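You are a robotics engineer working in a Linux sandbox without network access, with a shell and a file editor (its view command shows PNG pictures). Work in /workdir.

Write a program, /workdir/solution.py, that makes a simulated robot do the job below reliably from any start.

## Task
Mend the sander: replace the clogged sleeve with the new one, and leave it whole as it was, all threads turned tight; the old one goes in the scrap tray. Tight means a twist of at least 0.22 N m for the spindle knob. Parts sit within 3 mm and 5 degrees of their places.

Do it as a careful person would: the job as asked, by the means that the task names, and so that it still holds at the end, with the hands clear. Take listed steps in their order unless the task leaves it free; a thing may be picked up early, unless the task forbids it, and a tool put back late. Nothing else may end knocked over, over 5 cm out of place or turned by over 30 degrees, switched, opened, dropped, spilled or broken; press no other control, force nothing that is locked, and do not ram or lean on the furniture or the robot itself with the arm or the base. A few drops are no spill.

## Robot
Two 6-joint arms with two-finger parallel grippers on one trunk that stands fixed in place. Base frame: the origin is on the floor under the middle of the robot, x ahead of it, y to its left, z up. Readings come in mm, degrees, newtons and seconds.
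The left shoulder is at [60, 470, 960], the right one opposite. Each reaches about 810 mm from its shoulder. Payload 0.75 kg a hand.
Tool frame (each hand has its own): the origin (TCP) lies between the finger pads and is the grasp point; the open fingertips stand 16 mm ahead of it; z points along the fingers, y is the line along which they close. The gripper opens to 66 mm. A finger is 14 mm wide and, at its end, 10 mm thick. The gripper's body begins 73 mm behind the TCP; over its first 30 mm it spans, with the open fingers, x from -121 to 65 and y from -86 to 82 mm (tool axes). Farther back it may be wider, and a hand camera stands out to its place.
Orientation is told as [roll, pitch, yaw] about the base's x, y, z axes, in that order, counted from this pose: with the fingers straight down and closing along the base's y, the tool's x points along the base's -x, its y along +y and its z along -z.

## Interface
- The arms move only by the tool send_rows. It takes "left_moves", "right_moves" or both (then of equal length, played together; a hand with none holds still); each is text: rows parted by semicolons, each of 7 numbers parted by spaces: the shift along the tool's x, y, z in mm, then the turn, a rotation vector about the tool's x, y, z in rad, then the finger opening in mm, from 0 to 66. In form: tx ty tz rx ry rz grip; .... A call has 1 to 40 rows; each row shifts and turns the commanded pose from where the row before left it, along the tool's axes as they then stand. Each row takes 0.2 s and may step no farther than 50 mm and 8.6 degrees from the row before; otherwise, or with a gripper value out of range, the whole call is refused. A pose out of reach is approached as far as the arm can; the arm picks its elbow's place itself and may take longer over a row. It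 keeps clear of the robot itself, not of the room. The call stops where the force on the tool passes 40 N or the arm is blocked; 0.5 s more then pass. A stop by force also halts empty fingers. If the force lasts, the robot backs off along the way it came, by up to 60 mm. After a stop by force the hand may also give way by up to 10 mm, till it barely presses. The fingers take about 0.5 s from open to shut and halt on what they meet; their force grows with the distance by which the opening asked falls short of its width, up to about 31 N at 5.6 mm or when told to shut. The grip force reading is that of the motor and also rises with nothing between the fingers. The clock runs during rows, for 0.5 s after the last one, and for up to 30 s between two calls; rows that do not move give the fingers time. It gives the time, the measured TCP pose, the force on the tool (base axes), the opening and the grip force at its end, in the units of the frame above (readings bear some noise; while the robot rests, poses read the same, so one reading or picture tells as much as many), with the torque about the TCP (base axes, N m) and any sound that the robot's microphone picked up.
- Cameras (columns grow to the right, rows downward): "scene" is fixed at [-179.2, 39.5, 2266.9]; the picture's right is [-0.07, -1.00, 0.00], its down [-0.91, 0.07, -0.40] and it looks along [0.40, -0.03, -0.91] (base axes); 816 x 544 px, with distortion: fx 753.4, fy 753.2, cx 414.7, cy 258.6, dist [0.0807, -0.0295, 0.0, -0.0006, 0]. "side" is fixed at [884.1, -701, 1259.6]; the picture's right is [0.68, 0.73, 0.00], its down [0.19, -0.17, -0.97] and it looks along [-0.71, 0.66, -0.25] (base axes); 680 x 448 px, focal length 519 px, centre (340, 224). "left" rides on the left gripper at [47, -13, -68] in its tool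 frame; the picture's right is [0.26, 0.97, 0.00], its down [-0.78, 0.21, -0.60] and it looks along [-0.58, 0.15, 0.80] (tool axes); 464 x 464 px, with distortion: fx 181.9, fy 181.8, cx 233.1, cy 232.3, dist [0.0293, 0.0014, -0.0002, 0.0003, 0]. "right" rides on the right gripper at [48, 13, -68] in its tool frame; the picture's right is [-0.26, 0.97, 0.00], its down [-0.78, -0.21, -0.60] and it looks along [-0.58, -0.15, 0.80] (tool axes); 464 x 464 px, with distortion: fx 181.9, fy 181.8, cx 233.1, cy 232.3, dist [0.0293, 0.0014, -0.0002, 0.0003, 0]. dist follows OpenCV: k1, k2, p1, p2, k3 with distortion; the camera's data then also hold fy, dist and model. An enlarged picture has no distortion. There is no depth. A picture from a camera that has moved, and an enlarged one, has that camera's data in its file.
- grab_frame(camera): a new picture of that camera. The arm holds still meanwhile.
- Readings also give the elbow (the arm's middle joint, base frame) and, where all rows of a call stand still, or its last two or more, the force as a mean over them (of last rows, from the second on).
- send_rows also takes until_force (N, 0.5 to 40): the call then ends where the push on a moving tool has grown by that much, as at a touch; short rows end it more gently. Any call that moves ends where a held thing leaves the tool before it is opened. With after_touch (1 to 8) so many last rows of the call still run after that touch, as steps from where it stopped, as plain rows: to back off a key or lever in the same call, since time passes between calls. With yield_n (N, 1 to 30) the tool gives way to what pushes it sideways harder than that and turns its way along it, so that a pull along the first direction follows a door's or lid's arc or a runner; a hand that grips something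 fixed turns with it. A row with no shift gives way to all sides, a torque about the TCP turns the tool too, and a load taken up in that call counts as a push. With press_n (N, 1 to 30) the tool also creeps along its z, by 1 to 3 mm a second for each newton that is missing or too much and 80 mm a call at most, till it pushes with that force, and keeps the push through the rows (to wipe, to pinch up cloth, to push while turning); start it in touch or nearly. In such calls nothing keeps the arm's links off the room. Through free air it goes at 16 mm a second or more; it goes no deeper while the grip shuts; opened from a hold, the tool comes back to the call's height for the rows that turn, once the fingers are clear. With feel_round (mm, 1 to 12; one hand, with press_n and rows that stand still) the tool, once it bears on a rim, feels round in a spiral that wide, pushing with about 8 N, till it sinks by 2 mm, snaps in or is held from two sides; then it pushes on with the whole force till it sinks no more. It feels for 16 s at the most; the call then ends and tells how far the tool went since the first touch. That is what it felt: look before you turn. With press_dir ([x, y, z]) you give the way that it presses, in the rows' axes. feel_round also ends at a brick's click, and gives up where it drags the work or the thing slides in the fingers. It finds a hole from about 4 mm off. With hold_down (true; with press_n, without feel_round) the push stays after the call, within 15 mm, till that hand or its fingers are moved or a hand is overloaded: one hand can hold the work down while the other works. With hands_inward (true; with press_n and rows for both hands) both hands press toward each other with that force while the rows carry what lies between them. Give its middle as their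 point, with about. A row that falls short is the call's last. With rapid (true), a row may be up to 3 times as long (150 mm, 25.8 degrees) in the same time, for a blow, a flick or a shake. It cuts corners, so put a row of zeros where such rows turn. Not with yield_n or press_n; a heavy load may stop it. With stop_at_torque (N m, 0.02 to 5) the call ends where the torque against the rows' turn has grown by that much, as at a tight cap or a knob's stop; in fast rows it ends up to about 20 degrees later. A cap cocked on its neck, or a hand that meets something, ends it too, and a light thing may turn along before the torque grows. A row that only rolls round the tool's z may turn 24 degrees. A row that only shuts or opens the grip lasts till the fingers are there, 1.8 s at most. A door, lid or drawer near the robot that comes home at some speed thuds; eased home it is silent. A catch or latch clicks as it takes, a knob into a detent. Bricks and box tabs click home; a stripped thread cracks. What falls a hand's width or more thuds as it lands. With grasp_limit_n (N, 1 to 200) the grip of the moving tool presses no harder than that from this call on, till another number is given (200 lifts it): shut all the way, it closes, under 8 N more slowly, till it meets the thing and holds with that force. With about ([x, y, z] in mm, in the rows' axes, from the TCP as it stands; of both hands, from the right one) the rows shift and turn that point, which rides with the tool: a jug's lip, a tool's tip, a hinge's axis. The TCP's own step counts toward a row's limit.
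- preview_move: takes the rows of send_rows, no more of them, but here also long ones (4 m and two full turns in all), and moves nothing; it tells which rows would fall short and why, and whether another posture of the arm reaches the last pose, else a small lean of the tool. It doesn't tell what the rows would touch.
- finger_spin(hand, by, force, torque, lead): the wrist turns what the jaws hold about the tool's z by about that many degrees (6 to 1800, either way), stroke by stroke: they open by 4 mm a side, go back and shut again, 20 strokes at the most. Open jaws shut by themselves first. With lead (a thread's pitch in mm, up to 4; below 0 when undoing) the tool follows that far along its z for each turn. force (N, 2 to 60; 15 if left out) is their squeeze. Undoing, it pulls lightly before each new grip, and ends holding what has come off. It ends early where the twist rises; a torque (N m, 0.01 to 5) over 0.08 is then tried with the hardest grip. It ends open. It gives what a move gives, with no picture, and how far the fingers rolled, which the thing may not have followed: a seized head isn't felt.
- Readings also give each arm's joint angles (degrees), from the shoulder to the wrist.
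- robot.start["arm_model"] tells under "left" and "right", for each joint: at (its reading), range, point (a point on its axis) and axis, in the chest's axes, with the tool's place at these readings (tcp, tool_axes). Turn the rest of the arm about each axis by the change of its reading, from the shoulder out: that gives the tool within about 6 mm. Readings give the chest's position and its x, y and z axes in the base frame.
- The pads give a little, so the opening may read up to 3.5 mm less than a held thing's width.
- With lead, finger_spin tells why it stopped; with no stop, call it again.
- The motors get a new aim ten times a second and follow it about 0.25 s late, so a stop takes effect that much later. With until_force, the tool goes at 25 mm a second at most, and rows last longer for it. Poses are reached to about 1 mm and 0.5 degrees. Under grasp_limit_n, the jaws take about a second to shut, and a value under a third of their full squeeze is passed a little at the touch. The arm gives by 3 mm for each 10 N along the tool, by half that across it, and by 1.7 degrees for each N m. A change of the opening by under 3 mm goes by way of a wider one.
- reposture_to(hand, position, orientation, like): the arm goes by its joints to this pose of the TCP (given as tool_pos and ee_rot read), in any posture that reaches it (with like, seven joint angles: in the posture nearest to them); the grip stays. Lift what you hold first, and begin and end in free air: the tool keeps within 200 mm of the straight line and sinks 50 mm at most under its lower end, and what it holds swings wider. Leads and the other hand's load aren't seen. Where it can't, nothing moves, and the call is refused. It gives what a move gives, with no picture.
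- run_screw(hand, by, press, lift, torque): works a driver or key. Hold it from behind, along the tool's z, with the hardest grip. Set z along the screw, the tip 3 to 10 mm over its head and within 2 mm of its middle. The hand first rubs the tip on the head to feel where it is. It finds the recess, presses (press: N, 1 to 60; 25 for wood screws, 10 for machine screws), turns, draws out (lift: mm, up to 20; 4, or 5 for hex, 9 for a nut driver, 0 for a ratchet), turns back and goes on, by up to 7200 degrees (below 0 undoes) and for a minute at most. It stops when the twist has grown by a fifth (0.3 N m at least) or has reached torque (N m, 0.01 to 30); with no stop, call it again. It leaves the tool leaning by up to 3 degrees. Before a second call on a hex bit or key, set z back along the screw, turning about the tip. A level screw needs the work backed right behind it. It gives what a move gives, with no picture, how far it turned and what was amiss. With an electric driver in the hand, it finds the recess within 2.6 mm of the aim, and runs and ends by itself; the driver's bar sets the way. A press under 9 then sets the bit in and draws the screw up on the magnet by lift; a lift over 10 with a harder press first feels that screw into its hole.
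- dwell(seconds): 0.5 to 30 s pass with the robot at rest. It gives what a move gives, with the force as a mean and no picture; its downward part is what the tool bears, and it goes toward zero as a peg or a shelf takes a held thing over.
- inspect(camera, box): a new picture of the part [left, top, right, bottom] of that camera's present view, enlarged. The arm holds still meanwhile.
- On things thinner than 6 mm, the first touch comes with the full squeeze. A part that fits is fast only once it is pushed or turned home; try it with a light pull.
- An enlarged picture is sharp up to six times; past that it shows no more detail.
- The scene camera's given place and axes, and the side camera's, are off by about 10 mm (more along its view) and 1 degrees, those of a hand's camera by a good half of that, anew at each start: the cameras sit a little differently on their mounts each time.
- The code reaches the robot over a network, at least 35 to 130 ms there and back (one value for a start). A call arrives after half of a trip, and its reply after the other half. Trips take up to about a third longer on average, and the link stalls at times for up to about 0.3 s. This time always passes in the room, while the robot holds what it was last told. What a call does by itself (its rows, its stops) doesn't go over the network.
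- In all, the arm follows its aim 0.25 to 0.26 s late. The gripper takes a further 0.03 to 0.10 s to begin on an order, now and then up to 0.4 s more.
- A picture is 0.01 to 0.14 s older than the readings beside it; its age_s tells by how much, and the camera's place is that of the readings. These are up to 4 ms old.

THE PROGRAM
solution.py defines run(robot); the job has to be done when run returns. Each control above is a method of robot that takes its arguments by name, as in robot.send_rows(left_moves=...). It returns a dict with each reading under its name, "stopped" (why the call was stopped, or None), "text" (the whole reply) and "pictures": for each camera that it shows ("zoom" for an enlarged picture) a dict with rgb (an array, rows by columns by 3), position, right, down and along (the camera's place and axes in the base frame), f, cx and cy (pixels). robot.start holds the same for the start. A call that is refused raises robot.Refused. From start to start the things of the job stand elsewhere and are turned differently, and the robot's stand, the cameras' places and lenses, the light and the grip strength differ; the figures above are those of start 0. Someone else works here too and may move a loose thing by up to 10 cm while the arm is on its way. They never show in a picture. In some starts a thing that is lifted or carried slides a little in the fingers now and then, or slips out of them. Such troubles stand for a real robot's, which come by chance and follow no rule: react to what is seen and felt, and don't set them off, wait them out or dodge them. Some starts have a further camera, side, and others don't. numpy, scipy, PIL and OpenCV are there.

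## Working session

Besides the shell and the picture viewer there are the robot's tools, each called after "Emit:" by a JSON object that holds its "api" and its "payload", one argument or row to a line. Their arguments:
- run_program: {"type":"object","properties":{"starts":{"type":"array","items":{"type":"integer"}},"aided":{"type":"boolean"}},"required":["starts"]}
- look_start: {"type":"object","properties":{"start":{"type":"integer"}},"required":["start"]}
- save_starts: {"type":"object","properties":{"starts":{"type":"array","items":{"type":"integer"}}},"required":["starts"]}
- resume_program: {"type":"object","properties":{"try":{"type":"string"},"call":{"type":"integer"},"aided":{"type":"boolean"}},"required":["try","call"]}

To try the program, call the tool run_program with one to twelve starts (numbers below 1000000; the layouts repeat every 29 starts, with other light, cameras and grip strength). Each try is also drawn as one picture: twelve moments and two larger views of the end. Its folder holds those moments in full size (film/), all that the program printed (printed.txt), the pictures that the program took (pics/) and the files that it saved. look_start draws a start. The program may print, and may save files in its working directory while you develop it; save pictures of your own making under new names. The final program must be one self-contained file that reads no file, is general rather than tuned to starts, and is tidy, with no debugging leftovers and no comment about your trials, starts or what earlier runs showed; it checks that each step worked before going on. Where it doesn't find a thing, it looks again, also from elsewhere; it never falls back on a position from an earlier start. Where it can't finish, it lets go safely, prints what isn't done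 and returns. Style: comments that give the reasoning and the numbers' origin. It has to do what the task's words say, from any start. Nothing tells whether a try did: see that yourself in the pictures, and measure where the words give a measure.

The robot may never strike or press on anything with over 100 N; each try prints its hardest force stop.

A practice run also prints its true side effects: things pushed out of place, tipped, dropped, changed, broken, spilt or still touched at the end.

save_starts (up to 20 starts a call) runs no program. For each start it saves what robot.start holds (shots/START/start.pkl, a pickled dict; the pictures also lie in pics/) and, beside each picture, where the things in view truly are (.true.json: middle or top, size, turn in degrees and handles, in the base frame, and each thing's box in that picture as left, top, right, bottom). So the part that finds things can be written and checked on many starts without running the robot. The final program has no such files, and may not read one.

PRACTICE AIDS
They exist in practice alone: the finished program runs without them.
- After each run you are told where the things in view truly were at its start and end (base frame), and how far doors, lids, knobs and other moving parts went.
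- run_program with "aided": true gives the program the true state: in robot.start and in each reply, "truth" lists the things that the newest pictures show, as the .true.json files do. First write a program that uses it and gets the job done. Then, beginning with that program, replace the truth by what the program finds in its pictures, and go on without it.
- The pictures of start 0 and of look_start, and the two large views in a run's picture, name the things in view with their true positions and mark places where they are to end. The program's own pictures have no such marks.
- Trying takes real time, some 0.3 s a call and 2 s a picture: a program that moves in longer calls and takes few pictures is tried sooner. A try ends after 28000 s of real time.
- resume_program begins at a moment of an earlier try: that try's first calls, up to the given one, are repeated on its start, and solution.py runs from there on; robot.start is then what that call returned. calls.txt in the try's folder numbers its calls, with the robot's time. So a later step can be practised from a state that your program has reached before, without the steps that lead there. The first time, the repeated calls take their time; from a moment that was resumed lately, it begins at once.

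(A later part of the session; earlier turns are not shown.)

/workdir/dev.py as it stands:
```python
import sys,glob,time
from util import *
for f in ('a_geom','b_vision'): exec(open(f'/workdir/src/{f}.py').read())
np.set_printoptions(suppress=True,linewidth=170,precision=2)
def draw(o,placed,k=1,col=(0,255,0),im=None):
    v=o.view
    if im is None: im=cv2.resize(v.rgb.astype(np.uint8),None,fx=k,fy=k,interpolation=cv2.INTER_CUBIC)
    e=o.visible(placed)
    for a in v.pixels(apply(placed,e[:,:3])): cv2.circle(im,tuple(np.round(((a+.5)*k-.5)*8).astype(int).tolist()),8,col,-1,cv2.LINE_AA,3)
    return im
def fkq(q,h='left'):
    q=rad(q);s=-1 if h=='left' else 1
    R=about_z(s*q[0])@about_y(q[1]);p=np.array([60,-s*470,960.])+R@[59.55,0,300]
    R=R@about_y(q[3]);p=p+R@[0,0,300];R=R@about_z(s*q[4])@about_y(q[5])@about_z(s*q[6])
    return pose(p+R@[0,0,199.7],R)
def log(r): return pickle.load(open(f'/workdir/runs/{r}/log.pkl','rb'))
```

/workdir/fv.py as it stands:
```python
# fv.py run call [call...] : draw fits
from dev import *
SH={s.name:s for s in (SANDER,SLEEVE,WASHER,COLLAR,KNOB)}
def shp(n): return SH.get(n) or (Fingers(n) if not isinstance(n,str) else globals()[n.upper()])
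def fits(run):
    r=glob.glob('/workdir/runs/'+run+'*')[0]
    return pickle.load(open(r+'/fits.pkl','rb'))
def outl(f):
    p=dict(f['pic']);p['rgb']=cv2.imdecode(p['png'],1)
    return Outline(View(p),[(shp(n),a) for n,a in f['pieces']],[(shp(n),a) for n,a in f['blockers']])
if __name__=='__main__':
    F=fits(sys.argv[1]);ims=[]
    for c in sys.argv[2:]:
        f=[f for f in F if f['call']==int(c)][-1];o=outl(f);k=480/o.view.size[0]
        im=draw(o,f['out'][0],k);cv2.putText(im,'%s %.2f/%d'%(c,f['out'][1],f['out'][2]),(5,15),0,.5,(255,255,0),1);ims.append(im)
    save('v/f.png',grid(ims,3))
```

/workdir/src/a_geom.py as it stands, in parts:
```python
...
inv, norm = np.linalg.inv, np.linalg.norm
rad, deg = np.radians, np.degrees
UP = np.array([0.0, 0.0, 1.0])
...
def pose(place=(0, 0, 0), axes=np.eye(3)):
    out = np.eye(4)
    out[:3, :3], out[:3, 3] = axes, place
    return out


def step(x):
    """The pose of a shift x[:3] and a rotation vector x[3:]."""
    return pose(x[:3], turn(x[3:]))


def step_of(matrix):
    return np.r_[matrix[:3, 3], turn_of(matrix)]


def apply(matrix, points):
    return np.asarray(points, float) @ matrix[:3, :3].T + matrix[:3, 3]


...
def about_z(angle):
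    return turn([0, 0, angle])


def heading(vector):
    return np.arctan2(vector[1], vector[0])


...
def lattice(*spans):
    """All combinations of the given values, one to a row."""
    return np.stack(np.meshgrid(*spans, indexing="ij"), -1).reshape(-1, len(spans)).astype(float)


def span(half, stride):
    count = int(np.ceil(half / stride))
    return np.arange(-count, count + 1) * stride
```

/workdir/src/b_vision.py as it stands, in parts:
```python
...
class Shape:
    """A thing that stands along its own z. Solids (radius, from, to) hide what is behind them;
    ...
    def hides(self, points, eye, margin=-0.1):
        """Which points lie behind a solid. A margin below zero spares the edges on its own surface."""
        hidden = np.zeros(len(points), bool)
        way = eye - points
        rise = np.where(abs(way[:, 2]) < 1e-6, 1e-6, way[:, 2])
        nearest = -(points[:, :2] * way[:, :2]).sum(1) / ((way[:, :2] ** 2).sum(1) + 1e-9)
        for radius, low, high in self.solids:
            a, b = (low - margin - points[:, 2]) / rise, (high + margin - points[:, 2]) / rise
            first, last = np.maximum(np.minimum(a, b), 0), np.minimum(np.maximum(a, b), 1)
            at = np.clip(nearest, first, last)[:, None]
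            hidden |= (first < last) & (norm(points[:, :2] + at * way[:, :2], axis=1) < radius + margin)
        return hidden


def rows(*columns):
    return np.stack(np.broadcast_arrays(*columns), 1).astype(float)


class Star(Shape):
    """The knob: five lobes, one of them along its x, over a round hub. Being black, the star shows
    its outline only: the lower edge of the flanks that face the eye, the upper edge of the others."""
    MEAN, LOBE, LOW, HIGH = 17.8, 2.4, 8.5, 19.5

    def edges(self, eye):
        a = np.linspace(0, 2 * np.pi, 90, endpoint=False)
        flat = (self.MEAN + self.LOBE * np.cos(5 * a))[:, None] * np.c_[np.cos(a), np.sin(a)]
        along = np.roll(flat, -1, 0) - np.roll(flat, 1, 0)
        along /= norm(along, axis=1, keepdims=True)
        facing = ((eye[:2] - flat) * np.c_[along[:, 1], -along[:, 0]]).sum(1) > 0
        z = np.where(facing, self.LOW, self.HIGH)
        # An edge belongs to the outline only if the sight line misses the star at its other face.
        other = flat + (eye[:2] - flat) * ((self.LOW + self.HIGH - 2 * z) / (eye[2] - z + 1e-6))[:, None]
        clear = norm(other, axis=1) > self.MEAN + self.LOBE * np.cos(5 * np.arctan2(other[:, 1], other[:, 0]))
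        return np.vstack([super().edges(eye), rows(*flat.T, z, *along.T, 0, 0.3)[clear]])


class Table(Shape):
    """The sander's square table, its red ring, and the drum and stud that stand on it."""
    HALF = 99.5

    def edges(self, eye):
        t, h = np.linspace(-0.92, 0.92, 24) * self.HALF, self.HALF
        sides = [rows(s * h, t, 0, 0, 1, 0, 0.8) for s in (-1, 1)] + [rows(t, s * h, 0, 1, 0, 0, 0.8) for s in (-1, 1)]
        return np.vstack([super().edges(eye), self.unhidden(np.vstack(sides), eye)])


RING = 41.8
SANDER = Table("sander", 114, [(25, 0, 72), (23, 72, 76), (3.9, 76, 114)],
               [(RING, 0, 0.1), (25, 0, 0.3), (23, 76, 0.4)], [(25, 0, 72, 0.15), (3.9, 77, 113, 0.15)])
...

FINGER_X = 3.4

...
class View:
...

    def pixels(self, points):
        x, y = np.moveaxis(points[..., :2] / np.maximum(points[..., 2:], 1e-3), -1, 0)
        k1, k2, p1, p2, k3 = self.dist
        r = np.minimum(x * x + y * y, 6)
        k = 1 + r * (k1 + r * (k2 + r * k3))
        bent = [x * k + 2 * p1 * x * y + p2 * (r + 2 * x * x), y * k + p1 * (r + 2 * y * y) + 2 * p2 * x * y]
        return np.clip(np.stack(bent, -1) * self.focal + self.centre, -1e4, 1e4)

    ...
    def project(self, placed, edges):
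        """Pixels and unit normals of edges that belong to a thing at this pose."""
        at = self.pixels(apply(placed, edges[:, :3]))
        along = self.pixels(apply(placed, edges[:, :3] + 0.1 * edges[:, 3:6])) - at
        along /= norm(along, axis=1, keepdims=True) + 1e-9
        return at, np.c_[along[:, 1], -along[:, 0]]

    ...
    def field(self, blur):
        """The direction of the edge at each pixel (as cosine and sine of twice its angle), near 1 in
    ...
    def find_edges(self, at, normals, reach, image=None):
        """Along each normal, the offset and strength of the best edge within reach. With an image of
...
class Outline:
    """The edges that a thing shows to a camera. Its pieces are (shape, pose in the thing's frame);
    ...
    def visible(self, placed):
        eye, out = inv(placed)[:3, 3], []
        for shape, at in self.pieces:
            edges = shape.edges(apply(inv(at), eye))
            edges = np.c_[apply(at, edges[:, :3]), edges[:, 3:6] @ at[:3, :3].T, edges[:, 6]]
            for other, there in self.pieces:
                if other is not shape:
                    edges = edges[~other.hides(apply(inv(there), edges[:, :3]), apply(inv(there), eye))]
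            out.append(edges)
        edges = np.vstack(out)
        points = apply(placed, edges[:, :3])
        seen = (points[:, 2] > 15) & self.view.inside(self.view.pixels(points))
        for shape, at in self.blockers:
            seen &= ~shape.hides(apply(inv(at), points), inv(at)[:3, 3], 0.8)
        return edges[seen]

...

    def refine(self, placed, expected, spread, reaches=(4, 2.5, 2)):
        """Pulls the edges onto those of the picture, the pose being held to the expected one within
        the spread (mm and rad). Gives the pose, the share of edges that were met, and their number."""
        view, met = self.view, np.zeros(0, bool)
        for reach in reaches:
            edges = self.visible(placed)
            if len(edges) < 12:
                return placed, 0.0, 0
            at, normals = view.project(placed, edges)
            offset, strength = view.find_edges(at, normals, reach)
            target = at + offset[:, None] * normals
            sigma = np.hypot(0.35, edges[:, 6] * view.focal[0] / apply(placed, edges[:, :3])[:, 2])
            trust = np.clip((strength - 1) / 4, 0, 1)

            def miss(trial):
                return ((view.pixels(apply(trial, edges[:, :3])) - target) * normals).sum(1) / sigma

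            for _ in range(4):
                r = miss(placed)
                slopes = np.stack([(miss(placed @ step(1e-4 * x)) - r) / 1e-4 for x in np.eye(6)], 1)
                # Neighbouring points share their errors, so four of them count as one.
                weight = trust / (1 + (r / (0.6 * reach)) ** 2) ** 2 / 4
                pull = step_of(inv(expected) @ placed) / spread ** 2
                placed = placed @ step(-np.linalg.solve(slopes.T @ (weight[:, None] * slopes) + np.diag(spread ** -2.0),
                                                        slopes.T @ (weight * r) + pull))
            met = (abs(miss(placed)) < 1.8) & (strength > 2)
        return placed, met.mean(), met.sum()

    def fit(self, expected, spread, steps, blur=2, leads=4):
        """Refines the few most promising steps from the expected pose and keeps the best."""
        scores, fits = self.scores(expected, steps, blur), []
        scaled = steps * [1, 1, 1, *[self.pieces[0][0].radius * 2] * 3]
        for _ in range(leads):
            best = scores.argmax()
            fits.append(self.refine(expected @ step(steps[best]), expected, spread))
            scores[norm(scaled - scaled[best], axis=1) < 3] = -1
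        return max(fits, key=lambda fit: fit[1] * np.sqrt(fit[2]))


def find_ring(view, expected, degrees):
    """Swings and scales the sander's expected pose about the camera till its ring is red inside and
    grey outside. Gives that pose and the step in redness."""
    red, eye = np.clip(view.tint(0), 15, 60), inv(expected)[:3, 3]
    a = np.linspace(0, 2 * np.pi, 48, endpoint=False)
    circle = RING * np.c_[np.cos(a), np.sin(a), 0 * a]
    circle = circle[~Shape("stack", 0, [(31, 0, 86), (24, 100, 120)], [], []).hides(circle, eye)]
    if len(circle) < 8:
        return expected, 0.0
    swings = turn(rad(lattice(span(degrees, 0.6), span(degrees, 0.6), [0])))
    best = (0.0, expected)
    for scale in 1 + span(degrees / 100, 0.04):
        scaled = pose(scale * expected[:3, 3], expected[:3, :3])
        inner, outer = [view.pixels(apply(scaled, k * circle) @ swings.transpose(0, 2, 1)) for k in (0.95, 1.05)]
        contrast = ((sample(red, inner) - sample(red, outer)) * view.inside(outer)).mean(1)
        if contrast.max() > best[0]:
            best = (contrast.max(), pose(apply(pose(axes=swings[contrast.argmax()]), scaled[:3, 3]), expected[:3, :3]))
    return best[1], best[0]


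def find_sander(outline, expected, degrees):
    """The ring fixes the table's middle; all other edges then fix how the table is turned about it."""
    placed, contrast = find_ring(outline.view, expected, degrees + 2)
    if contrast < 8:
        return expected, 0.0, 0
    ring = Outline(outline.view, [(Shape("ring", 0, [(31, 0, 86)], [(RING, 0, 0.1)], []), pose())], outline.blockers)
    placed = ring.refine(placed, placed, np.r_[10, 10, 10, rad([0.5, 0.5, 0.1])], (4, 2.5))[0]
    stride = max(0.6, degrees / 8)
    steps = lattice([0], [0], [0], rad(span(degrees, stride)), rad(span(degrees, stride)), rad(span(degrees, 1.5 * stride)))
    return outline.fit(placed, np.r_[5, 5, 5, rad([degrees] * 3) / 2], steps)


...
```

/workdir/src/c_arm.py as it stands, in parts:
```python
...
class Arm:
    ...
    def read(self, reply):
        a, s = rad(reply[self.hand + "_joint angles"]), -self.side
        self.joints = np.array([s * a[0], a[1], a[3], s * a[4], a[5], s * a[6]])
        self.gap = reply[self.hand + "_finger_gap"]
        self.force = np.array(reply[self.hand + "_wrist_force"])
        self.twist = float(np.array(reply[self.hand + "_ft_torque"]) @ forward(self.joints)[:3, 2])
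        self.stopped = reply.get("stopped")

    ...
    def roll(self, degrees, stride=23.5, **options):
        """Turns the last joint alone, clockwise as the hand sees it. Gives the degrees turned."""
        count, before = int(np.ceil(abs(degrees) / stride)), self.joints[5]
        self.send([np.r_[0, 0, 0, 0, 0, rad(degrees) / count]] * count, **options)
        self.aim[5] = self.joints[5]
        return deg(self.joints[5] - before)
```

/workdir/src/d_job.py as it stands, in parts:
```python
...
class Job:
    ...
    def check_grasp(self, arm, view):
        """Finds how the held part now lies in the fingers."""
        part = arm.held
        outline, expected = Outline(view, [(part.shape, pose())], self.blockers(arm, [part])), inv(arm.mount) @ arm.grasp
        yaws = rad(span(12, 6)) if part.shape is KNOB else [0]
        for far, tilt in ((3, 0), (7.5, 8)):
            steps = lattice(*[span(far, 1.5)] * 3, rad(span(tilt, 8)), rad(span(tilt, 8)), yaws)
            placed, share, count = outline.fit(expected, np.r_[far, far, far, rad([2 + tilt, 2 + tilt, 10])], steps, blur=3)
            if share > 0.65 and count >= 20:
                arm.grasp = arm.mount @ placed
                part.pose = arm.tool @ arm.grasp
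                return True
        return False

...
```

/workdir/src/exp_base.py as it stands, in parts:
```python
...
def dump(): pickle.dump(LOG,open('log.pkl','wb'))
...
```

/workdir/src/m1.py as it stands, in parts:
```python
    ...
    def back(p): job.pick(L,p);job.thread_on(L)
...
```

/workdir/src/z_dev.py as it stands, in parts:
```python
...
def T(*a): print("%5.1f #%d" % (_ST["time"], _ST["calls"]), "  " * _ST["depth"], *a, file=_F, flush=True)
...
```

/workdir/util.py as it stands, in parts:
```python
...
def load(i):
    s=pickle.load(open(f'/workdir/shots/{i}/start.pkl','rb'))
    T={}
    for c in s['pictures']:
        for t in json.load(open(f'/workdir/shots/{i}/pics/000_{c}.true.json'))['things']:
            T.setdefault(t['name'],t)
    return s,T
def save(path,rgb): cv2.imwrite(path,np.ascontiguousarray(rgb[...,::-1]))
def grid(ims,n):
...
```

```bash
cd /workdir && cat > /tmp/a.py <<'EOF'
import sys; sys.path.insert(0,'/workdir')
from fv import *
F=fits('016');ims=[]
byc={f['call']:f for f in F}
for c,z,y in ((6,100,54),(13,100,54),(23,101,54),(103,107,41),(91,107,41),(120,None,0)):
    f=byc[c];o=outl(f);S=byc[c-1]['out'][0]
    P=S@pose([0,0,z],about_z(rad(y-.5))) if z else f['out'][0]
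    o.view.rgb=255*(o.view.rgb/255)**.5
    ims.append(draw(o,P,480/464))
save('v/f.png',grid(ims,3))
EOF
python /tmp/a.py
```

```text
(no output)
```

View /workdir/v/f.png

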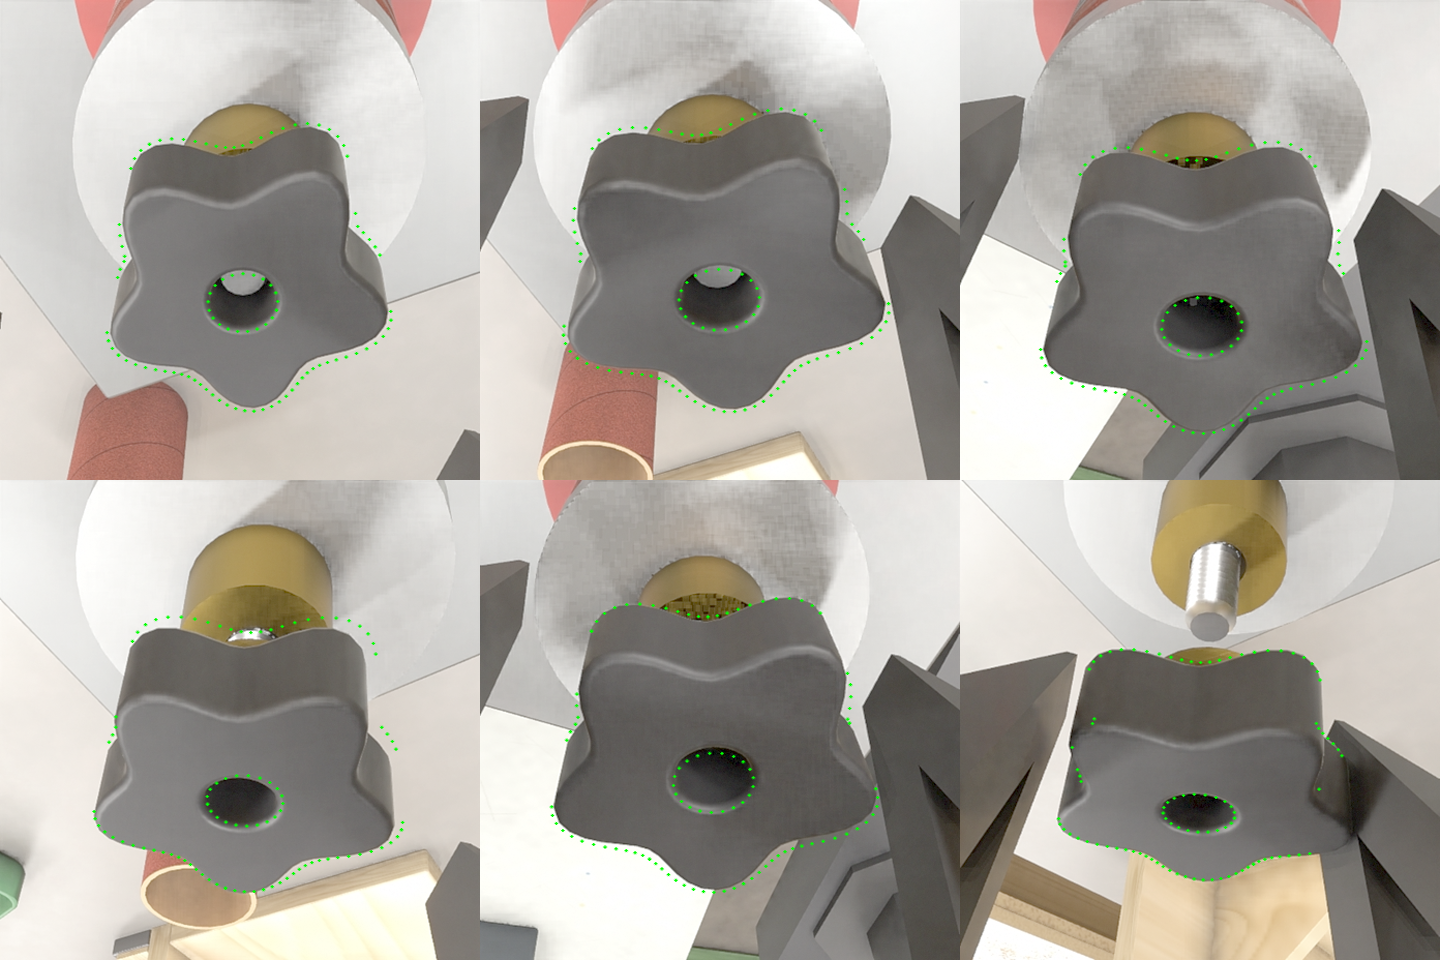

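```bash
cd /workdir && python - <<'EOF'
s=open('src/b_vision.py').read()
s=s.replace('''    def pixels(self, points):
        x, y =''','''    def shrunk(self, factor):
        """The same picture with fewer pixels, for searching in long strides."""
        if factor < 1.2:
            return self
        small = copy.copy(self)
        small.size = np.round(self.size / factor).astype(int)
        small.rgb, small.tone = [cv2.resize(image, tuple(small.size.tolist()), interpolation=cv2.INTER_AREA)
                                 for image in (self.rgb, self.tone)]
        scale = small.size / self.size
        small.focal, small.centre, small.fields = self.focal * scale, (self.centre + 0.5) * scale - 0.5, {}
        return small

    def pixels(self, points):
        x, y =''')
a=s.index('    def fit(self');b=s.index('def find_ring')
s=s[:a]+'''    def fit(self, expected, spread, steps, stride=1.5, leads=4):
        """Refines the few most promising steps from the expected pose and keeps the best. The steps lie
        a stride apart, so they are tried on a picture in which a stride is about three pixels."""
        depth = max(apply(expected, [0, 0, self.pieces[0][0].height / 2])[2], 50)
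        coarse = Outline(self.view.shrunk(stride * self.view.focal[0] / depth / 3), self.pieces, self.blockers)
        scores, fits = coarse.scores(expected, steps, 1.3), []
        scaled = steps * [1, 1, 1, *[self.pieces[0][0].radius * 2] * 3]
        for _ in range(leads):
            best = scores.argmax()
            placed = expected @ step(steps[best])
            if coarse.view is not self.view:
                placed = coarse.refine(placed, expected, spread, (2.5, 1.5))[0]
            fits.append(self.refine(placed, expected, spread))
            scores[norm(scaled - scaled[best], axis=1) < 1.5 * stride] = -1
            if fits[-1][1] > 0.9:
                break
        return max(fits, key=lambda fit: fit[1] * np.sqrt(fit[2]))


'''+s[b:]
open('src/b_vision.py','w').write(s)
s=open('src/a_geom.py').read()
s='import copy\n\n'+s
open('src/a_geom.py','w').write(s)
s=open('src/d_job.py').read()
s=s.replace(', steps, blur=3)',', steps)')
open('src/d_job.py','w').write(s)
EOF
cat > rob.py <<'EOF'
# robustness of part fits against perturbed expectations
from fv import *
rng=np.random.default_rng(0)
for run in sys.argv[1].split(','):
  for f in fits(run):
    n=f['pieces'][0][0]
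    if n=='sander' or (len(sys.argv)>2 and n not in sys.argv[2]): continue
    o=outl(f);res=[];t=time.time()
    for k in range(6):
        e=f['out'][0]@step(np.r_[rng.uniform(-3,3,2),rng.uniform(-2,2),rad(rng.uniform(-1,1,2)),0])
        if n=='sleeve' and k<3: e=f['expected']
        yaws=rad(span(12,6)) if n=='knob' else [0]
        p,s,c=o.fit(e,np.r_[6,6,3,rad([1.5,1.5,40])],lattice(span(6,1.5),span(6,1.5),span(3,1.5),[0],[0],yaws))
        res.append(np.r_[step_of(inv(f['out'][0])@p)[:3],s])
    res=np.array(res);print(f['call'],n,'mean',res.mean(0),'sd',res.std(0),'t%.2f'%((time.time()-t)/6))
EOF
python rob.py 016 sleeve,washer,collar
```

```text
150 collar mean [-0.39  0.21  0.54  0.9 ] sd [0.88 0.58 1.21 0.07] t0.05
154 collar mean [-0.27  0.19  0.19  0.87] sd [0.84 0.65 0.9  0.06] t0.08
164 collar mean [ 0.09 -0.07 -0.08  0.97] sd [0.04 0.04 0.04 0.02] t0.03
170 collar mean [ 0.05 -0.04 -0.05  0.93] sd [0.03 0.04 0.04 0.01] t0.03
184 collar mean [-0.06  0.05  0.1   1.  ] sd [0.04 0.03 0.06 0.  ] t0.03
191 washer mean [-0.39  0.34  0.56  0.65] sd [0.93 0.62 1.22 0.21] t0.10
195 washer mean [-0.54  0.75  0.95  0.57] sd [1.1  0.84 1.18 0.23] t0.09
212 washer mean [-0.07  0.04  0.05  0.94] sd [0.16 0.09 0.14 0.01] t0.03
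218 washer mean [-0.23  0.14  0.2   0.98] sd [0.24 0.13 0.2  0.02] t0.03
232 washer mean [0.01 0.01 0.04 0.87] sd [0.69 0.37 0.72 0.17] t0.05
239 sleeve mean [-0.24  0.18  0.24  0.86] sd [0.47 0.68 0.29 0.08] t0.09
242 sleeve mean [-1.04  0.09  0.39  0.72] sd [1.   0.47 0.67 0.08] t0.12
263 sleeve mean [ 1.53  1.04 -0.88  0.69] sd [1.04 0.18 0.35 0.05] t0.12
268 sleeve mean [-0.52  0.5   0.13  0.77] sd [0.15 0.21 0.29 0.01] t0.12
282 sleeve mean [2.39 0.84 1.32 0.57] sd [1.06 0.53 1.14 0.11] t0.15
```

```bash
cd /workdir && cat > /tmp/a.py <<'EOF'
import sys; sys.path.insert(0,'/workdir')
from fv import *
F=fits('016');ims=[]
byc={f['call']:f for f in F}
for c,z in ((150,86),(154,86),(191,77),(195,77),(239,0),(242,0)):
    f=byc[c];o=outl(f);S=byc[c-1]['out'][0]
    P=S@pose([0,0,z])
    im=draw(o,P,480/464)
    ims.append(draw(Outline(o.view,[(SANDER,pose())]),S,480/464,(0,0,255),im))
save('v/f.png',grid(ims,3))
EOF
python /tmp/a.py
```

```text
(no output)
```

View /workdir/v/f.png

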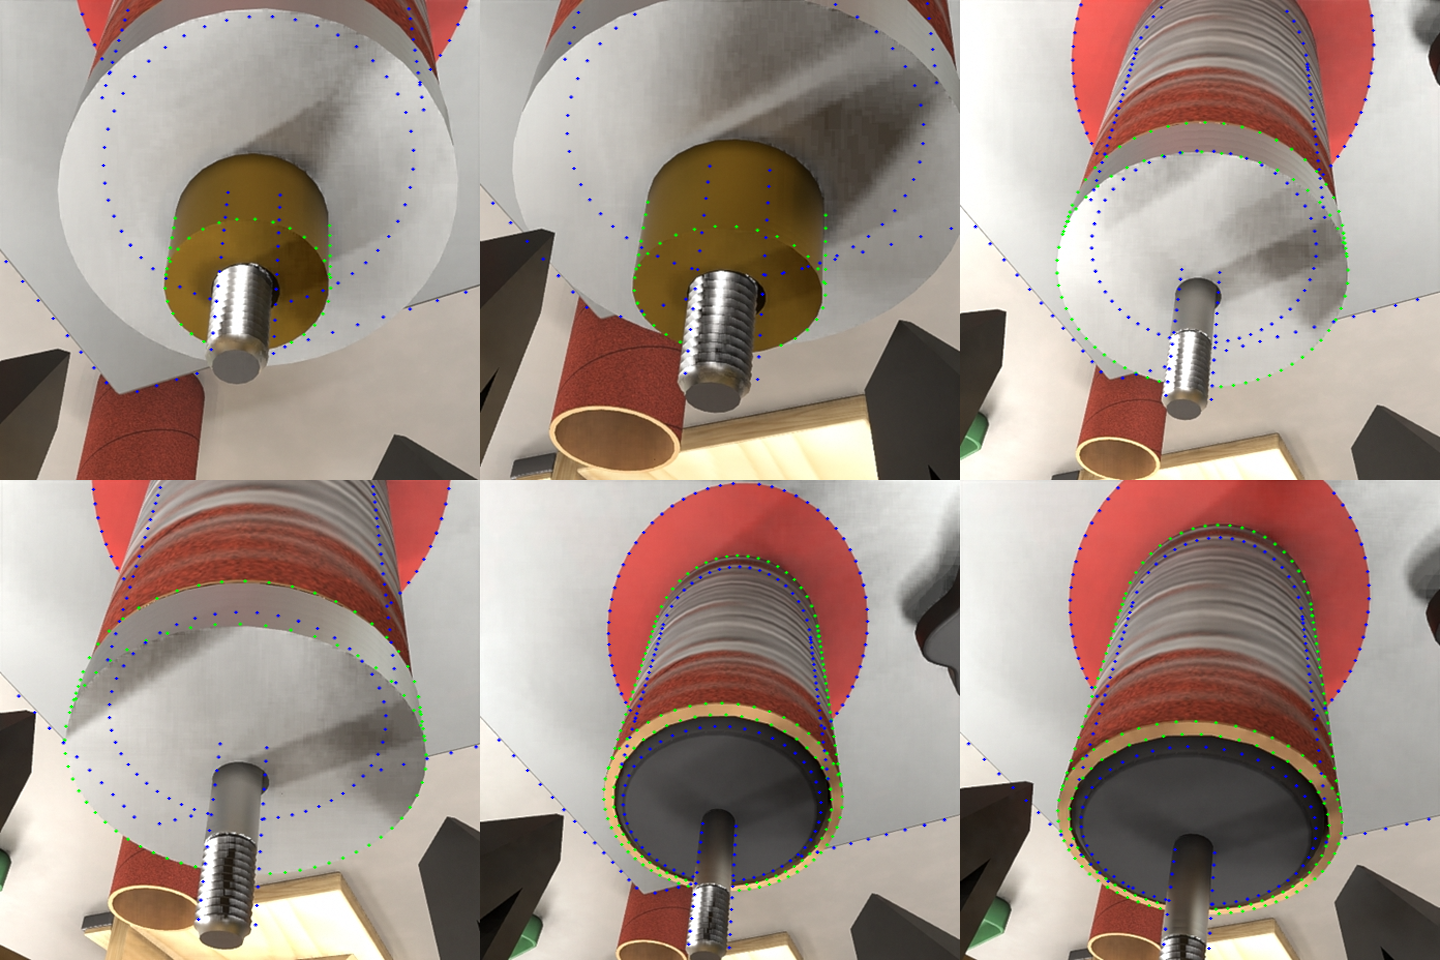

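```bash
cd /workdir && python - <<'EOF'
s=open('src/b_vision.py').read()
s=s.replace('''        """Which points lie behind a solid. A margin below zero spares the edges on its own surface."""''','''        """Which points lie behind a solid, its radius grown by the margin. The ends are drawn in a little,
        which spares the edges that lie on them."""''')
s=s.replace("a, b = (low - margin - points[:, 2]) / rise, (high + margin - points[:, 2]) / rise","inset = 0.1 if margin < 0 else 1.0\n            a, b = (low + inset - points[:, 2]) / rise, (high - inset - points[:, 2]) / rise")
s=s.replace("inv(at)[:3, 3], 0.8)","inv(at)[:3, 3], 0.4)")
open('src/b_vision.py','w').write(s)
EOF
cat > ba.py <<'EOF'
# joint calibration of the shapes' dimensions; ba.py runs
from fv import *
import fv
D=dict(ring=41.8,half=99.5,drum=25,drumtop_r=23,drumtop_z=76,stud=3.9,
 sl_r=27.5,sl_in=25.3,sl_h=76,sl_0=0,w_r=28,w_h=9,w_0=0,w_in=4.5,c_r=11,c_h=14,c_0=0,c_in=4.5,k_mean=17.4,k_lobe=2.4,k_h2=0,k_low=8.5,k_high=19.5,k_in=4.6,k_inz=20,k_hub=9)
try: D.update(pickle.load(open('/tmp/D.pkl','rb')))
except Exception: pass
PRI={k:1.0 for k in D};PRI.update(sl_0=.05,w_0=.3,c_0=.3,w_r=.01,c_r=.05,sl_h=.3,k_inz=.3)
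K=list(D)
class Star2(Star):
    def edges(self,eye):
        a = np.linspace(0, 2 * np.pi, 90, endpoint=False);R=lambda a:D['k_mean']+D['k_lobe']*np.cos(5*a)+D['k_h2']*np.cos(10*a)
        flat = R(a)[:, None] * np.c_[np.cos(a), np.sin(a)]
        along = np.roll(flat, -1, 0) - np.roll(flat, 1, 0);along /= norm(along, axis=1, keepdims=True)
        facing = ((eye[:2] - flat) * np.c_[along[:, 1], -along[:, 0]]).sum(1) > 0
        z = np.where(facing, D['k_low'], D['k_high'])
        other = flat + (eye[:2] - flat) * ((D['k_low']+D['k_high'] - 2 * z) / (eye[2] - z + 1e-6))[:, None]
        clear = norm(other, axis=1) > R(np.arctan2(other[:, 1], other[:, 0]))
        return np.vstack([Shape.edges(self,eye), rows(*flat.T, z, *along.T, 0, 0.2)[clear]])
def build():
    d=D;Table.HALF=d['half']
    S={'sander':Table("sander",114,[(d['drum'],0,72),(d['drumtop_r'],72,d['drumtop_z']),(d['stud'],76,114)],[(d['ring'],0,.1),(d['drum'],0,.3),(d['drumtop_r'],d['drumtop_z'],.4)],[(d['drum'],0,72,.15),(d['stud'],77,113,.15)]),
    'sleeve':Shape('sleeve',76,[(d['sl_r'],d['sl_0'],d['sl_h'])],[(d['sl_r'],d['sl_0'],.5),(d['sl_r'],d['sl_h'],.1),(d['sl_in'],d['sl_h'],.1)],[(d['sl_r'],0,76,.15)]),
    'washer':Shape('washer',9,[(d['w_r'],d['w_0'],d['w_h'])],[(d['w_r'],d['w_0'],.15),(d['w_r'],d['w_h'],.1),(d['w_in'],d['w_h'],.1)],[(d['w_r'],0,9,.1)]),
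    'collar':Shape('collar',14,[(d['c_r'],d['c_0'],d['c_h'])],[(d['c_r'],d['c_0'],.1),(d['c_r'],d['c_h'],.1),(d['c_in'],d['c_h'],.1)],[(d['c_r'],0,14,.1)]),
    'knob':Star2('knob',20,[(d['k_hub'],0,8),(19.9,8,min(20,d['k_inz']))],[(d['k_hub'],0,.3),(d['k_in'],d['k_inz'],.2)],[(d['k_hub'],0,8,.2)])}
    fv.SH.update(S);return S
def deriv(name,e):
    n=len(e);J=np.zeros((n,len(K),3));r=norm(e[:,:2],axis=1);z=e[:,2];wall=abs(e[:,5])>.9;rd=np.c_[e[:,:2]/r[:,None],0*r];Z=np.tile(UP,(n,1))
    def put(k,m,v): J[m,K.index(k)]=v[m]
    R=lambda k:abs(r-D[k])<1e-5;H=lambda k:(abs(z-D[k])<1e-5)&~wall
    if name=='sander':
        put('ring',R('ring'),rd);put('drum',R('drum'),rd);put('drumtop_r',R('drumtop_r'),rd);put('drumtop_z',R('drumtop_r'),Z);put('stud',R('stud'),rd)
        put('half',r>90,np.c_[np.sign(e[:,:2])*(abs(e[:,3:5])<.5),0*r])
    elif name=='knob':
        st=r>13;a=np.arctan2(e[:,1],e[:,0]);put('k_mean',st,rd);put('k_lobe',st,rd*np.cos(5*a)[:,None]);put('k_h2',st,rd*np.cos(10*a)[:,None]);put('k_low',st&H('k_low'),Z);put('k_high',st&H('k_high'),Z);put('k_in',R('k_in'),rd);put('k_inz',R('k_in'),Z);put('k_hub',R('k_hub'),rd)
    else:
        p={'sleeve':'sl','washer':'w','collar':'c'}[name];put(p+'_r',R(p+'_r'),rd);put(p+'_in',R(p+'_in'),rd);put(p+'_h',H(p+'_h'),Z);put(p+'_0',H(p+'_0'),Z)
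    return J
S=build();M=[]
for run in sys.argv[1].split(','):
    F=fits(run);byc={f['call']:f for f in F}
    for f in byc.values():
        if f['pieces'][0][0]=='sander' or f['call']-1 not in byc: continue
        g=byc[f['call']-1]
        if g['pieces'][0][0]!='sander': continue
        cam=g['out'][0];n=f['pieces'][0][0];P=inv(cam)@f['out'][0];yaw=heading(P[:3,0])
        seats={'sleeve':0,'washer':77,'collar':86}
        things=[(m,p,np.r_[.15,.15,.05,rad([.05]*3)]) for m,p in g['pieces'][1:] if m!=n]
        if n!='knob' and norm(P[:2,3])<3 and abs(P[2,3]-seats[n])<3: me=(n,pose([0,0,seats[n]]),np.r_[.15,.15,.05,rad([.05]*3)])
        elif n=='knob' and f['call']<14 and run=='016': me=(n,pose([0,0,100],about_z(yaw)),np.r_[.1,.1,.05,rad([.05,.05,5])])
        elif n=='knob' and norm(P[:2,3])<4 and P[2,3]<110: me=(n,pose([0,0,P[2,3]+(2 if run=='016' else 0)],about_z(yaw)),np.r_[.15,.15,3,rad([.2,.2,5])])
        elif P[2,3]<2 and n!='sleeve': me=(n,pose([*P[:2,3],0],about_z(yaw)),np.r_[3,3,.05,rad([.05,.05,5])])
        elif f['out'][1]>.9: me=(n,P,np.r_[3,3,3,rad([2,2,5])])
        else: continue
        things.append(me);ex=[(m,inv(cam)@p) for m,p in g['blockers'] if m!=n and m not in [t[0] for t in things]]
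        M.append(dict(call=f['call'],views=[outl(g).view,outl(f).view],cam=cam,things=[('sander',pose(),None)]+things,cur=[pose()]+[t[1] for t in things],extra=ex))
print(len(M))
for it,reach in enumerate([7,6,5,4,3,3,2,2,2]):
    S=build();A=np.diag([PRI[k]**-2 for k in K]);b=np.zeros(len(K));back=[];tot=[]
    if it==0: D0=dict(D)
    b+=np.array([(D[k]-D0[k])/PRI[k]**2 for k in K])
    for m in M:
        nt=len(m['things']);H=np.zeros((6*nt+len(K),)*2);g=np.zeros(6*nt+len(K));H[:6,:6]+=np.diag(np.r_[3,3,3,rad([1]*3)]**-2.)
        for i,(n,p0,sp) in enumerate(m['things']):
            if i: H[6*i:6*i+6,6*i:6*i+6]+=np.diag(sp**-2.);g[6*i:6*i+6]+=step_of(inv(p0)@m['cur'][i])/sp**2
            for vi,v in enumerate(m['views']):
                bl=[(S[t[0]],m['cam']@c) for j,(t,c) in enumerate(zip(m['things'],m['cur'])) if j!=i]+[(shp(x),m['cam']@p) for x,p in m['extra']]
                o=Outline(v,[(S[n],pose())],bl);P=m['cam']@m['cur'][i];e=o.visible(P)
                if len(e)<3: continue
                rc=reach if vi else max(2,reach/2);at,nm=v.project(P,e);off,st=v.find_edges(at,nm,rc);sig=np.hypot(.35,e[:,6]*v.focal[0]/apply(P,e[:,:3])[:,2])
                f=lambda T,pts=e[:,:3]:((v.pixels(apply(T,pts))-at)*nm).sum(1)/sig
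                r=-off/sig;J=np.zeros((len(e),len(g)))
                for k,x in enumerate(np.eye(6)*1e-4):
                    J[:,k]=f(m['cam']@step(x)@m['cur'][i])/1e-4
                    if i: J[:,6*i+k]=f(P@step(x))/1e-4
                Jd=deriv(n,e)
                for k in np.nonzero(abs(Jd).sum((0,2)))[0]: J[:,6*nt+k]=f(P,e[:,:3]+1e-3*Jd[:,k])/1e-3
                w=np.clip((st-1)/4,0,1)/(1+(r/(.6*rc))**2)**2/4;H+=J.T@(w[:,None]*J);g+=J.T@(w*r);tot.append(((abs(r)<1.8)&(st>2)).mean())
        n6=6*nt;Hi=inv(H[:n6,:n6]);A+=H[n6:,n6:]-H[n6:,:n6]@Hi@H[:n6,n6:];b+=g[n6:]-H[n6:,:n6]@Hi@g[:n6];back.append((Hi,H[:n6,n6:],g[:n6]))
    dd=-np.linalg.solve(A,b)*(it>0)
    for k,x in zip(K,dd): D[k]+=x
    for m,(Hi,B,g) in zip(M,back):
        x=-Hi@(g+B@dd);m['cam']=m['cam']@step(x[:6])
        for i in range(1,len(m['cur'])): m['cur'][i]=m['cur'][i]@step(x[6*i:6*i+6])
    print(it,np.mean(tot).round(3))
sd=np.sqrt(np.diag(inv(A)));print(' '.join('%s=%.2f(%.2f)'%(k,D[k],s) for k,s in zip(K,sd)))
pickle.dump(D,open('/tmp/D.pkl','wb'));pickle.dump([{k:m[k] for k in('call','cam','cur')} for m in M],open('/tmp/M.pkl','wb'))
print(' '.join('%d:%s'%(m['call'],m['cur'][-1][:3,3].round(1)) for m in M))
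EOF
rm -f /tmp/D.pkl; python ba.py 016 && python ba.py 016 | tail -3
```

```text
31
0 0.799
1 0.866
2 0.91
3 0.929
4 0.937
5 0.937
6 0.941
7 0.941
8 0.939
ring=41.94(0.03) half=99.65(0.08) drum=25.00(1.00) drumtop_r=22.13(0.08) drumtop_z=76.88(0.14) stud=3.86(0.03) sl_r=27.69(0.03) sl_in=25.26(0.04) sl_h=75.76(0.10) sl_0=0.01(0.05) w_r=28.00(0.01) w_h=9.16(0.11) w_0=0.03(0.12) w_in=4.50(0.03) c_r=10.94(0.02) c_h=14.15(0.13) c_0=0.21(0.13) c_in=4.52(0.03) k_mean=17.03(0.04) k_lobe=2.71(0.02) k_h2=0.05(0.02) k_low=8.75(0.17) k_high=19.52(0.15) k_in=4.56(0.02) k_inz=19.64(0.15) k_hub=9.00(1.00)
6:[  0.  -0. 100.] 10:[  0.  -0. 100.] 13:[  0.  -0. 100.] 23:[ -0.   0. 101.] 29:[ -0.    0.1 102. ] 35:[ -0.1  -0.1 102.8] 41:[ -0.1  -0.2 103.8] 47:[ -0.1  -0.2 104.7] 57:[ -0.1  -0.2 105.8] 65:[ -0.   -0.1 106.9] 71:[ -0.2  -0.1 107.4] 78:[ -0.1  -0.2 107.3] 85:[  0.   -0.1 107.2] 91:[  0.   -0.1 107.2] 98:[  0.   -0.2 107.9] 103:[  0.   -0.2 108. ] 120:[  0.8  -0.3 126.9] 127:[13.8 73.2 16.3] 143:[14.4 72.3 -0. ] 150:[ 0. -0. 86.] 154:[ 0.  0. 86.] 164:[ -0.5  -1.4 125.8] 170:[-71.1  -1.8  16.1] 184:[-70.8  -0.7  -0. ] 191:[ 0.1  0.3 77. ] 195:[ 0.1  0.2 77. ] 212:[  0.7  -0.6 129.3] 218:[-62.3  60.3  14.5] 232:[-60.9  61.8   0. ] 239:[0.1 0.3 0. ] 242:[0.1 0.3 0. ]
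8 0.94
ring=41.93(0.03) half=99.62(0.08) drum=25.00(1.00) drumtop_r=22.07(0.07) drumtop_z=77.10(0.13) stud=3.86(0.03) sl_r=27.68(0.03) sl_in=25.25(0.04) sl_h=75.78(0.10) sl_0=0.02(0.05) w_r=28.00(0.01) w_h=9.13(0.11) w_0=0.01(0.12) w_in=4.50(0.03) c_r=10.93(0.02) c_h=14.14(0.13) c_0=0.21(0.13) c_in=4.51(0.03) k_mean=17.03(0.04) k_lobe=2.71(0.02) k_h2=0.05(0.02) k_low=8.68(0.17) k_high=19.44(0.15) k_in=4.55(0.02) k_inz=19.56(0.15) k_hub=9.00(1.00)
6:[  0.  -0. 100.] 10:[  0.  -0. 100.] 13:[  0.  -0. 100.] 23:[ -0.    0.  101.1] 29:[ -0.    0.1 102.1] 35:[ -0.1  -0.1 102.9] 41:[ -0.1  -0.2 103.8] 47:[ -0.1  -0.2 104.8] 57:[ -0.1  -0.2 105.8] 65:[ -0.   -0.1 106.9] 71:[ -0.2  -0.1 107.4] 78:[ -0.1  -0.2 107.4] 85:[  0.   -0.1 107.3] 91:[  0.   -0.1 107.3] 98:[  0.   -0.2 108. ] 103:[  0.   -0.2 108. ] 120:[  0.8  -0.3 126.9] 127:[13.8 73.1 16.2] 143:[14.4 72.3 -0. ] 150:[-0. -0. 86.] 154:[ 0.  0. 86.] 164:[ -0.5  -1.3 125.8] 170:[-71.1  -1.8  16.2] 184:[-70.8  -0.7  -0. ] 191:[ 0.1  0.3 77. ] 195:[ 0.1  0.2 77. ] 212:[  0.7  -0.7 129.4] 218:[-62.3  60.2  14.7] 232:[-60.8  61.7   0. ] 239:[0.1 0.3 0. ] 242:[0.1 0.3 0. ]
```

```bash
cd /workdir && python - <<'EOF'
s=open('src/b_vision.py').read()
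a=s.index('RING = 41.8');b=s.index('FINGER_X = 3.4')
s=s[:a]+'''RING = 41.95
SANDER = Table("sander", 114, [(25, 0, 72), (23, 72, 76), (3.86, 76, 114)],
               [(RING, 0, 0.1), (25, 0, 0.3), (23, 76, 0.6)], [(25, 0, 72, 0.15), (3.86, 77, 113, 0.15)])
SLEEVE = Shape("sleeve", 76, [(27.7, 0, 76)], [(27.7, 0, 0.5), (27.7, 76, 0.1), (25.25, 76, 0.1)], [(27.7, 0, 76, 0.15)])
WASHER = Shape("washer", 9, [(28, 0, 9)], [(28, 0, 0.15), (28, 9, 0.1), (4.5, 9, 0.1)], [(28, 0, 9, 0.1)])
COLLAR = Shape("collar", 14, [(10.95, 0, 14)], [(10.95, 0, 0.1), (10.95, 14, 0.1), (4.5, 14, 0.1)], [(10.95, 0, 14, 0.1)])
KNOB = Star("knob", 20, [(9, 0, 8), (19.75, 8, 19.5)], [(9, 0, 0.3), (4.55, 19.6, 0.2)], [(9, 0, 8, 0.2)])

'''+s[b:]
s=s.replace('MEAN, LOBE, LOW, HIGH = 17.8, 2.4, 8.5, 19.5','MEAN, LOBE, LOW, HIGH = 17.03, 2.71, 8.7, 19.45').replace('HALF = 99.5','HALF = 99.7').replace('*along.T, 0, 0.3)[clear]','*along.T, 0, 0.2)[clear]')
open('src/b_vision.py','w').write(s)
EOF
python rob.py 016 | awk 'NR%3==0 || !/knob/'
```

```text
13 knob mean [-1.5   0.    1.99  0.99] sd [0.03 0.03 0.02 0.  ] t0.06
35 knob mean [-1.81  0.21  2.48  0.99] sd [0.05 0.02 0.03 0.01] t0.05
57 knob mean [1.22 0.8  1.97 0.98] sd [0.03 0.03 0.02 0.01] t0.06
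78 knob mean [-0.18 -1.66  2.24  0.99] sd [0.03 0.03 0.02 0.  ] t0.06
98 knob mean [-0.88 -2.07  2.56  1.  ] sd [0.02 0.04 0.02 0.  ] t0.06
127 knob mean [-1.12 -2.26  1.73  0.96] sd [0.02 0.04 0.02 0.  ] t0.06
150 collar mean [ 0.31 -0.19 -0.37  0.95] sd [0.15 0.09 0.22 0.04] t0.04
154 collar mean [ 0.15 -0.13 -0.27  0.92] sd [0.07 0.06 0.08 0.01] t0.05
164 collar mean [ 0.03 -0.03 -0.02  0.97] sd [0.07 0.06 0.06 0.02] t0.03
170 collar mean [-0.07  0.07  0.07  0.93] sd [0.03 0.02 0.02 0.02] t0.03
184 collar mean [-0.15  0.12  0.22  1.  ] sd [0.09 0.07 0.13 0.01] t0.03
191 washer mean [-0.49  0.32  0.37  0.67] sd [0.71 0.48 0.47 0.25] t0.09
195 washer mean [0.14 0.17 1.06 0.64] sd [0.72 0.62 1.33 0.24] t0.10
212 washer mean [-0.03  0.02  0.02  0.94] sd [0.13 0.08 0.11 0.02] t0.04
218 washer mean [-0.15  0.09  0.13  0.98] sd [0.22 0.12 0.19 0.01] t0.04
232 washer mean [-0.27  0.16  0.32  0.96] sd [0.13 0.08 0.15 0.01] t0.04
239 sleeve mean [-0.75  0.28  0.33  0.99] sd [0.27 0.05 0.24 0.01] t0.06
242 sleeve mean [-1.54  0.67 -0.03  0.65] sd [1.   0.89 1.   0.16] t0.11
263 sleeve mean [ 0.98 -0.42 -1.09  0.67] sd [0.84 0.73 0.27 0.07] t0.13
268 sleeve mean [ 0.86  0.58 -0.82  0.62] sd [2.05 0.21 0.89 0.06] t0.12
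282 sleeve mean [ 2.28  0.15 -0.07  0.46] sd [1.1  0.22 1.4  0.09] t0.13
```

```bash
cd /workdir && cat > /tmp/a.py <<'EOF'
import sys; sys.path.insert(0,'/workdir')
from fv import *
F=fits('016');ims=[]
byc={f['call']:f for f in F}
for c in (195,242,282,268):
    f=byc[c];o=outl(f);e=f['expected'];steps=lattice(span(6,1.5),span(6,1.5),span(3,1.5),[0],[0],[0])
    depth = max(apply(e, [0, 0, o.pieces[0][0].height / 2])[2], 50)
    co=Outline(o.view.shrunk(1.5*o.view.focal[0]/depth/3),o.pieces,o.blockers);sc=co.scores(e,steps,1.3);sp=np.r_[6,6,3,rad([1.5,1.5,40])]
    print(c,co.view.size)
    for k in np.argsort(-sc)[:6]:
        p,s,n=co.refine(e@step(steps[k]),e,sp,(2.5,1.5));p2,s2,n2=o.refine(p,e,sp)
        print(steps[k,:3],sc[k].round(2),step_of(inv(e)@p)[:3],s.round(2),step_of(inv(e)@p2)[:3],s2.round(2))
    fl=co.view.field(1.3);ims+=[draw(co,p,360/co.view.size[0]),cv2.resize((norm(fl,axis=2)*255).clip(0,255).astype(np.uint8),(360,360))]
save('v/f.png',grid(ims,4))
EOF
python /tmp/a.py
```

```text
195 [158 158]
[0. 0. 0.] 0.7 [-0.54  0.4   0.76] 0.79 [0.15 0.01 0.04] 0.21
[ 1.5  0.  -1.5] 0.62 [-0.64  0.47  0.87] 0.8 [-0.84  0.61  1.08] 0.71
[0.  0.  1.5] 0.62 [-0.63  0.47  0.85] 0.81 [-1.39  0.97  1.63] 0.59
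[-1.5  0.   1.5] 0.59 [-0.38  0.3   0.61] 0.82 [-0.17  0.22  0.42] 0.85
[1.5 0.  0. ] 0.56 [-0.86  0.6   1.1 ] 0.83 [0.18 0.01 0.04] 0.75
[ 1.5 -1.5 -1.5] 0.56 [-0.61  0.49  0.86] 0.83 [-1.13  0.8   1.26] 0.35
242 [239 239]
[0. 0. 0.] 0.9 [ 1.   -0.09 -0.38] 0.41 [ 1.57 -0.16 -0.66] 0.45
[ 0.   0.  -1.5] 0.89 [-0.84  0.39 -1.36] 0.41 [-1.14  0.81 -1.63] 0.4
[-1.5  0.   1.5] 0.88 [-1.06  0.39  0.7 ] 0.99 [-0.53  0.27  0.24] 0.53
[-1.5  0.   0. ] 0.86 [-1.05  0.39  0.69] 0.99 [-0.54  0.32  0.32] 0.89
[ 1.5  0.  -1.5] 0.86 [ 1.9   0.81 -0.85] 0.72 [ 2.14  1.04 -0.86] 0.66
[ 1.5  0.  -3. ] 0.83 [ 0.15  1.22 -1.32] 0.56 [-0.9   0.72 -0.72] 0.53
282 [259 259]
[-4.5  1.5 -1.5] 0.81 [-5.5   1.96  0.09] 0.35 [-5.32  1.23 -0.01] 0.23
[-4.5  1.5 -3. ] 0.81 [-5.49  1.55 -1.1 ] 0.1 [-5.39  0.82 -0.13] 0.35
[-3.  0. -3.] 0.79 [-4.79  1.74 -0.52] 0.63 [-5.03  0.67 -1.  ] 0.39
[-4.5  0.  -3. ] 0.79 [-5.92  1.6  -1.13] 0.28 [-6.52  1.66 -1.2 ] 0.19
[-3.   1.5 -3. ] 0.77 [-5.71  1.98 -0.55] 0.3 [-4.02  1.01 -0.63] 0.39
[-4.5  0.  -1.5] 0.74 [-5.32  1.79  0.25] 0.46 [-5.01  0.76 -0.57] 0.34
268 [235 235]
[0. 0. 0.] 0.85 [-1.83  0.39  0.91] 0.66 [-3.21  0.64  1.13] 0.43
[ 1.5  0.  -1.5] 0.82 [ 1.09  0.68 -1.04] 0.66 [ 0.71  0.86 -0.72] 0.73
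[-1.5  0.   0. ] 0.78 [-0.94  0.42 -0.25] 0.6 [-2.59  1.23  0.53] 0.33
[ 3.   0.  -1.5] 0.78 [ 2.96  0.93 -1.33] 0.64 [ 2.7   0.84 -1.45] 0.64
[1.5 0.  0. ] 0.77 [-1.1  -0.45 -0.13] 0.51 [-0.35  0.53 -0.19] 0.66
[ 1.5 -1.5 -1.5] 0.77 [-2.1  -0.32  0.36] 0.26 [-1.27  0.49 -0.55] 0.47
```

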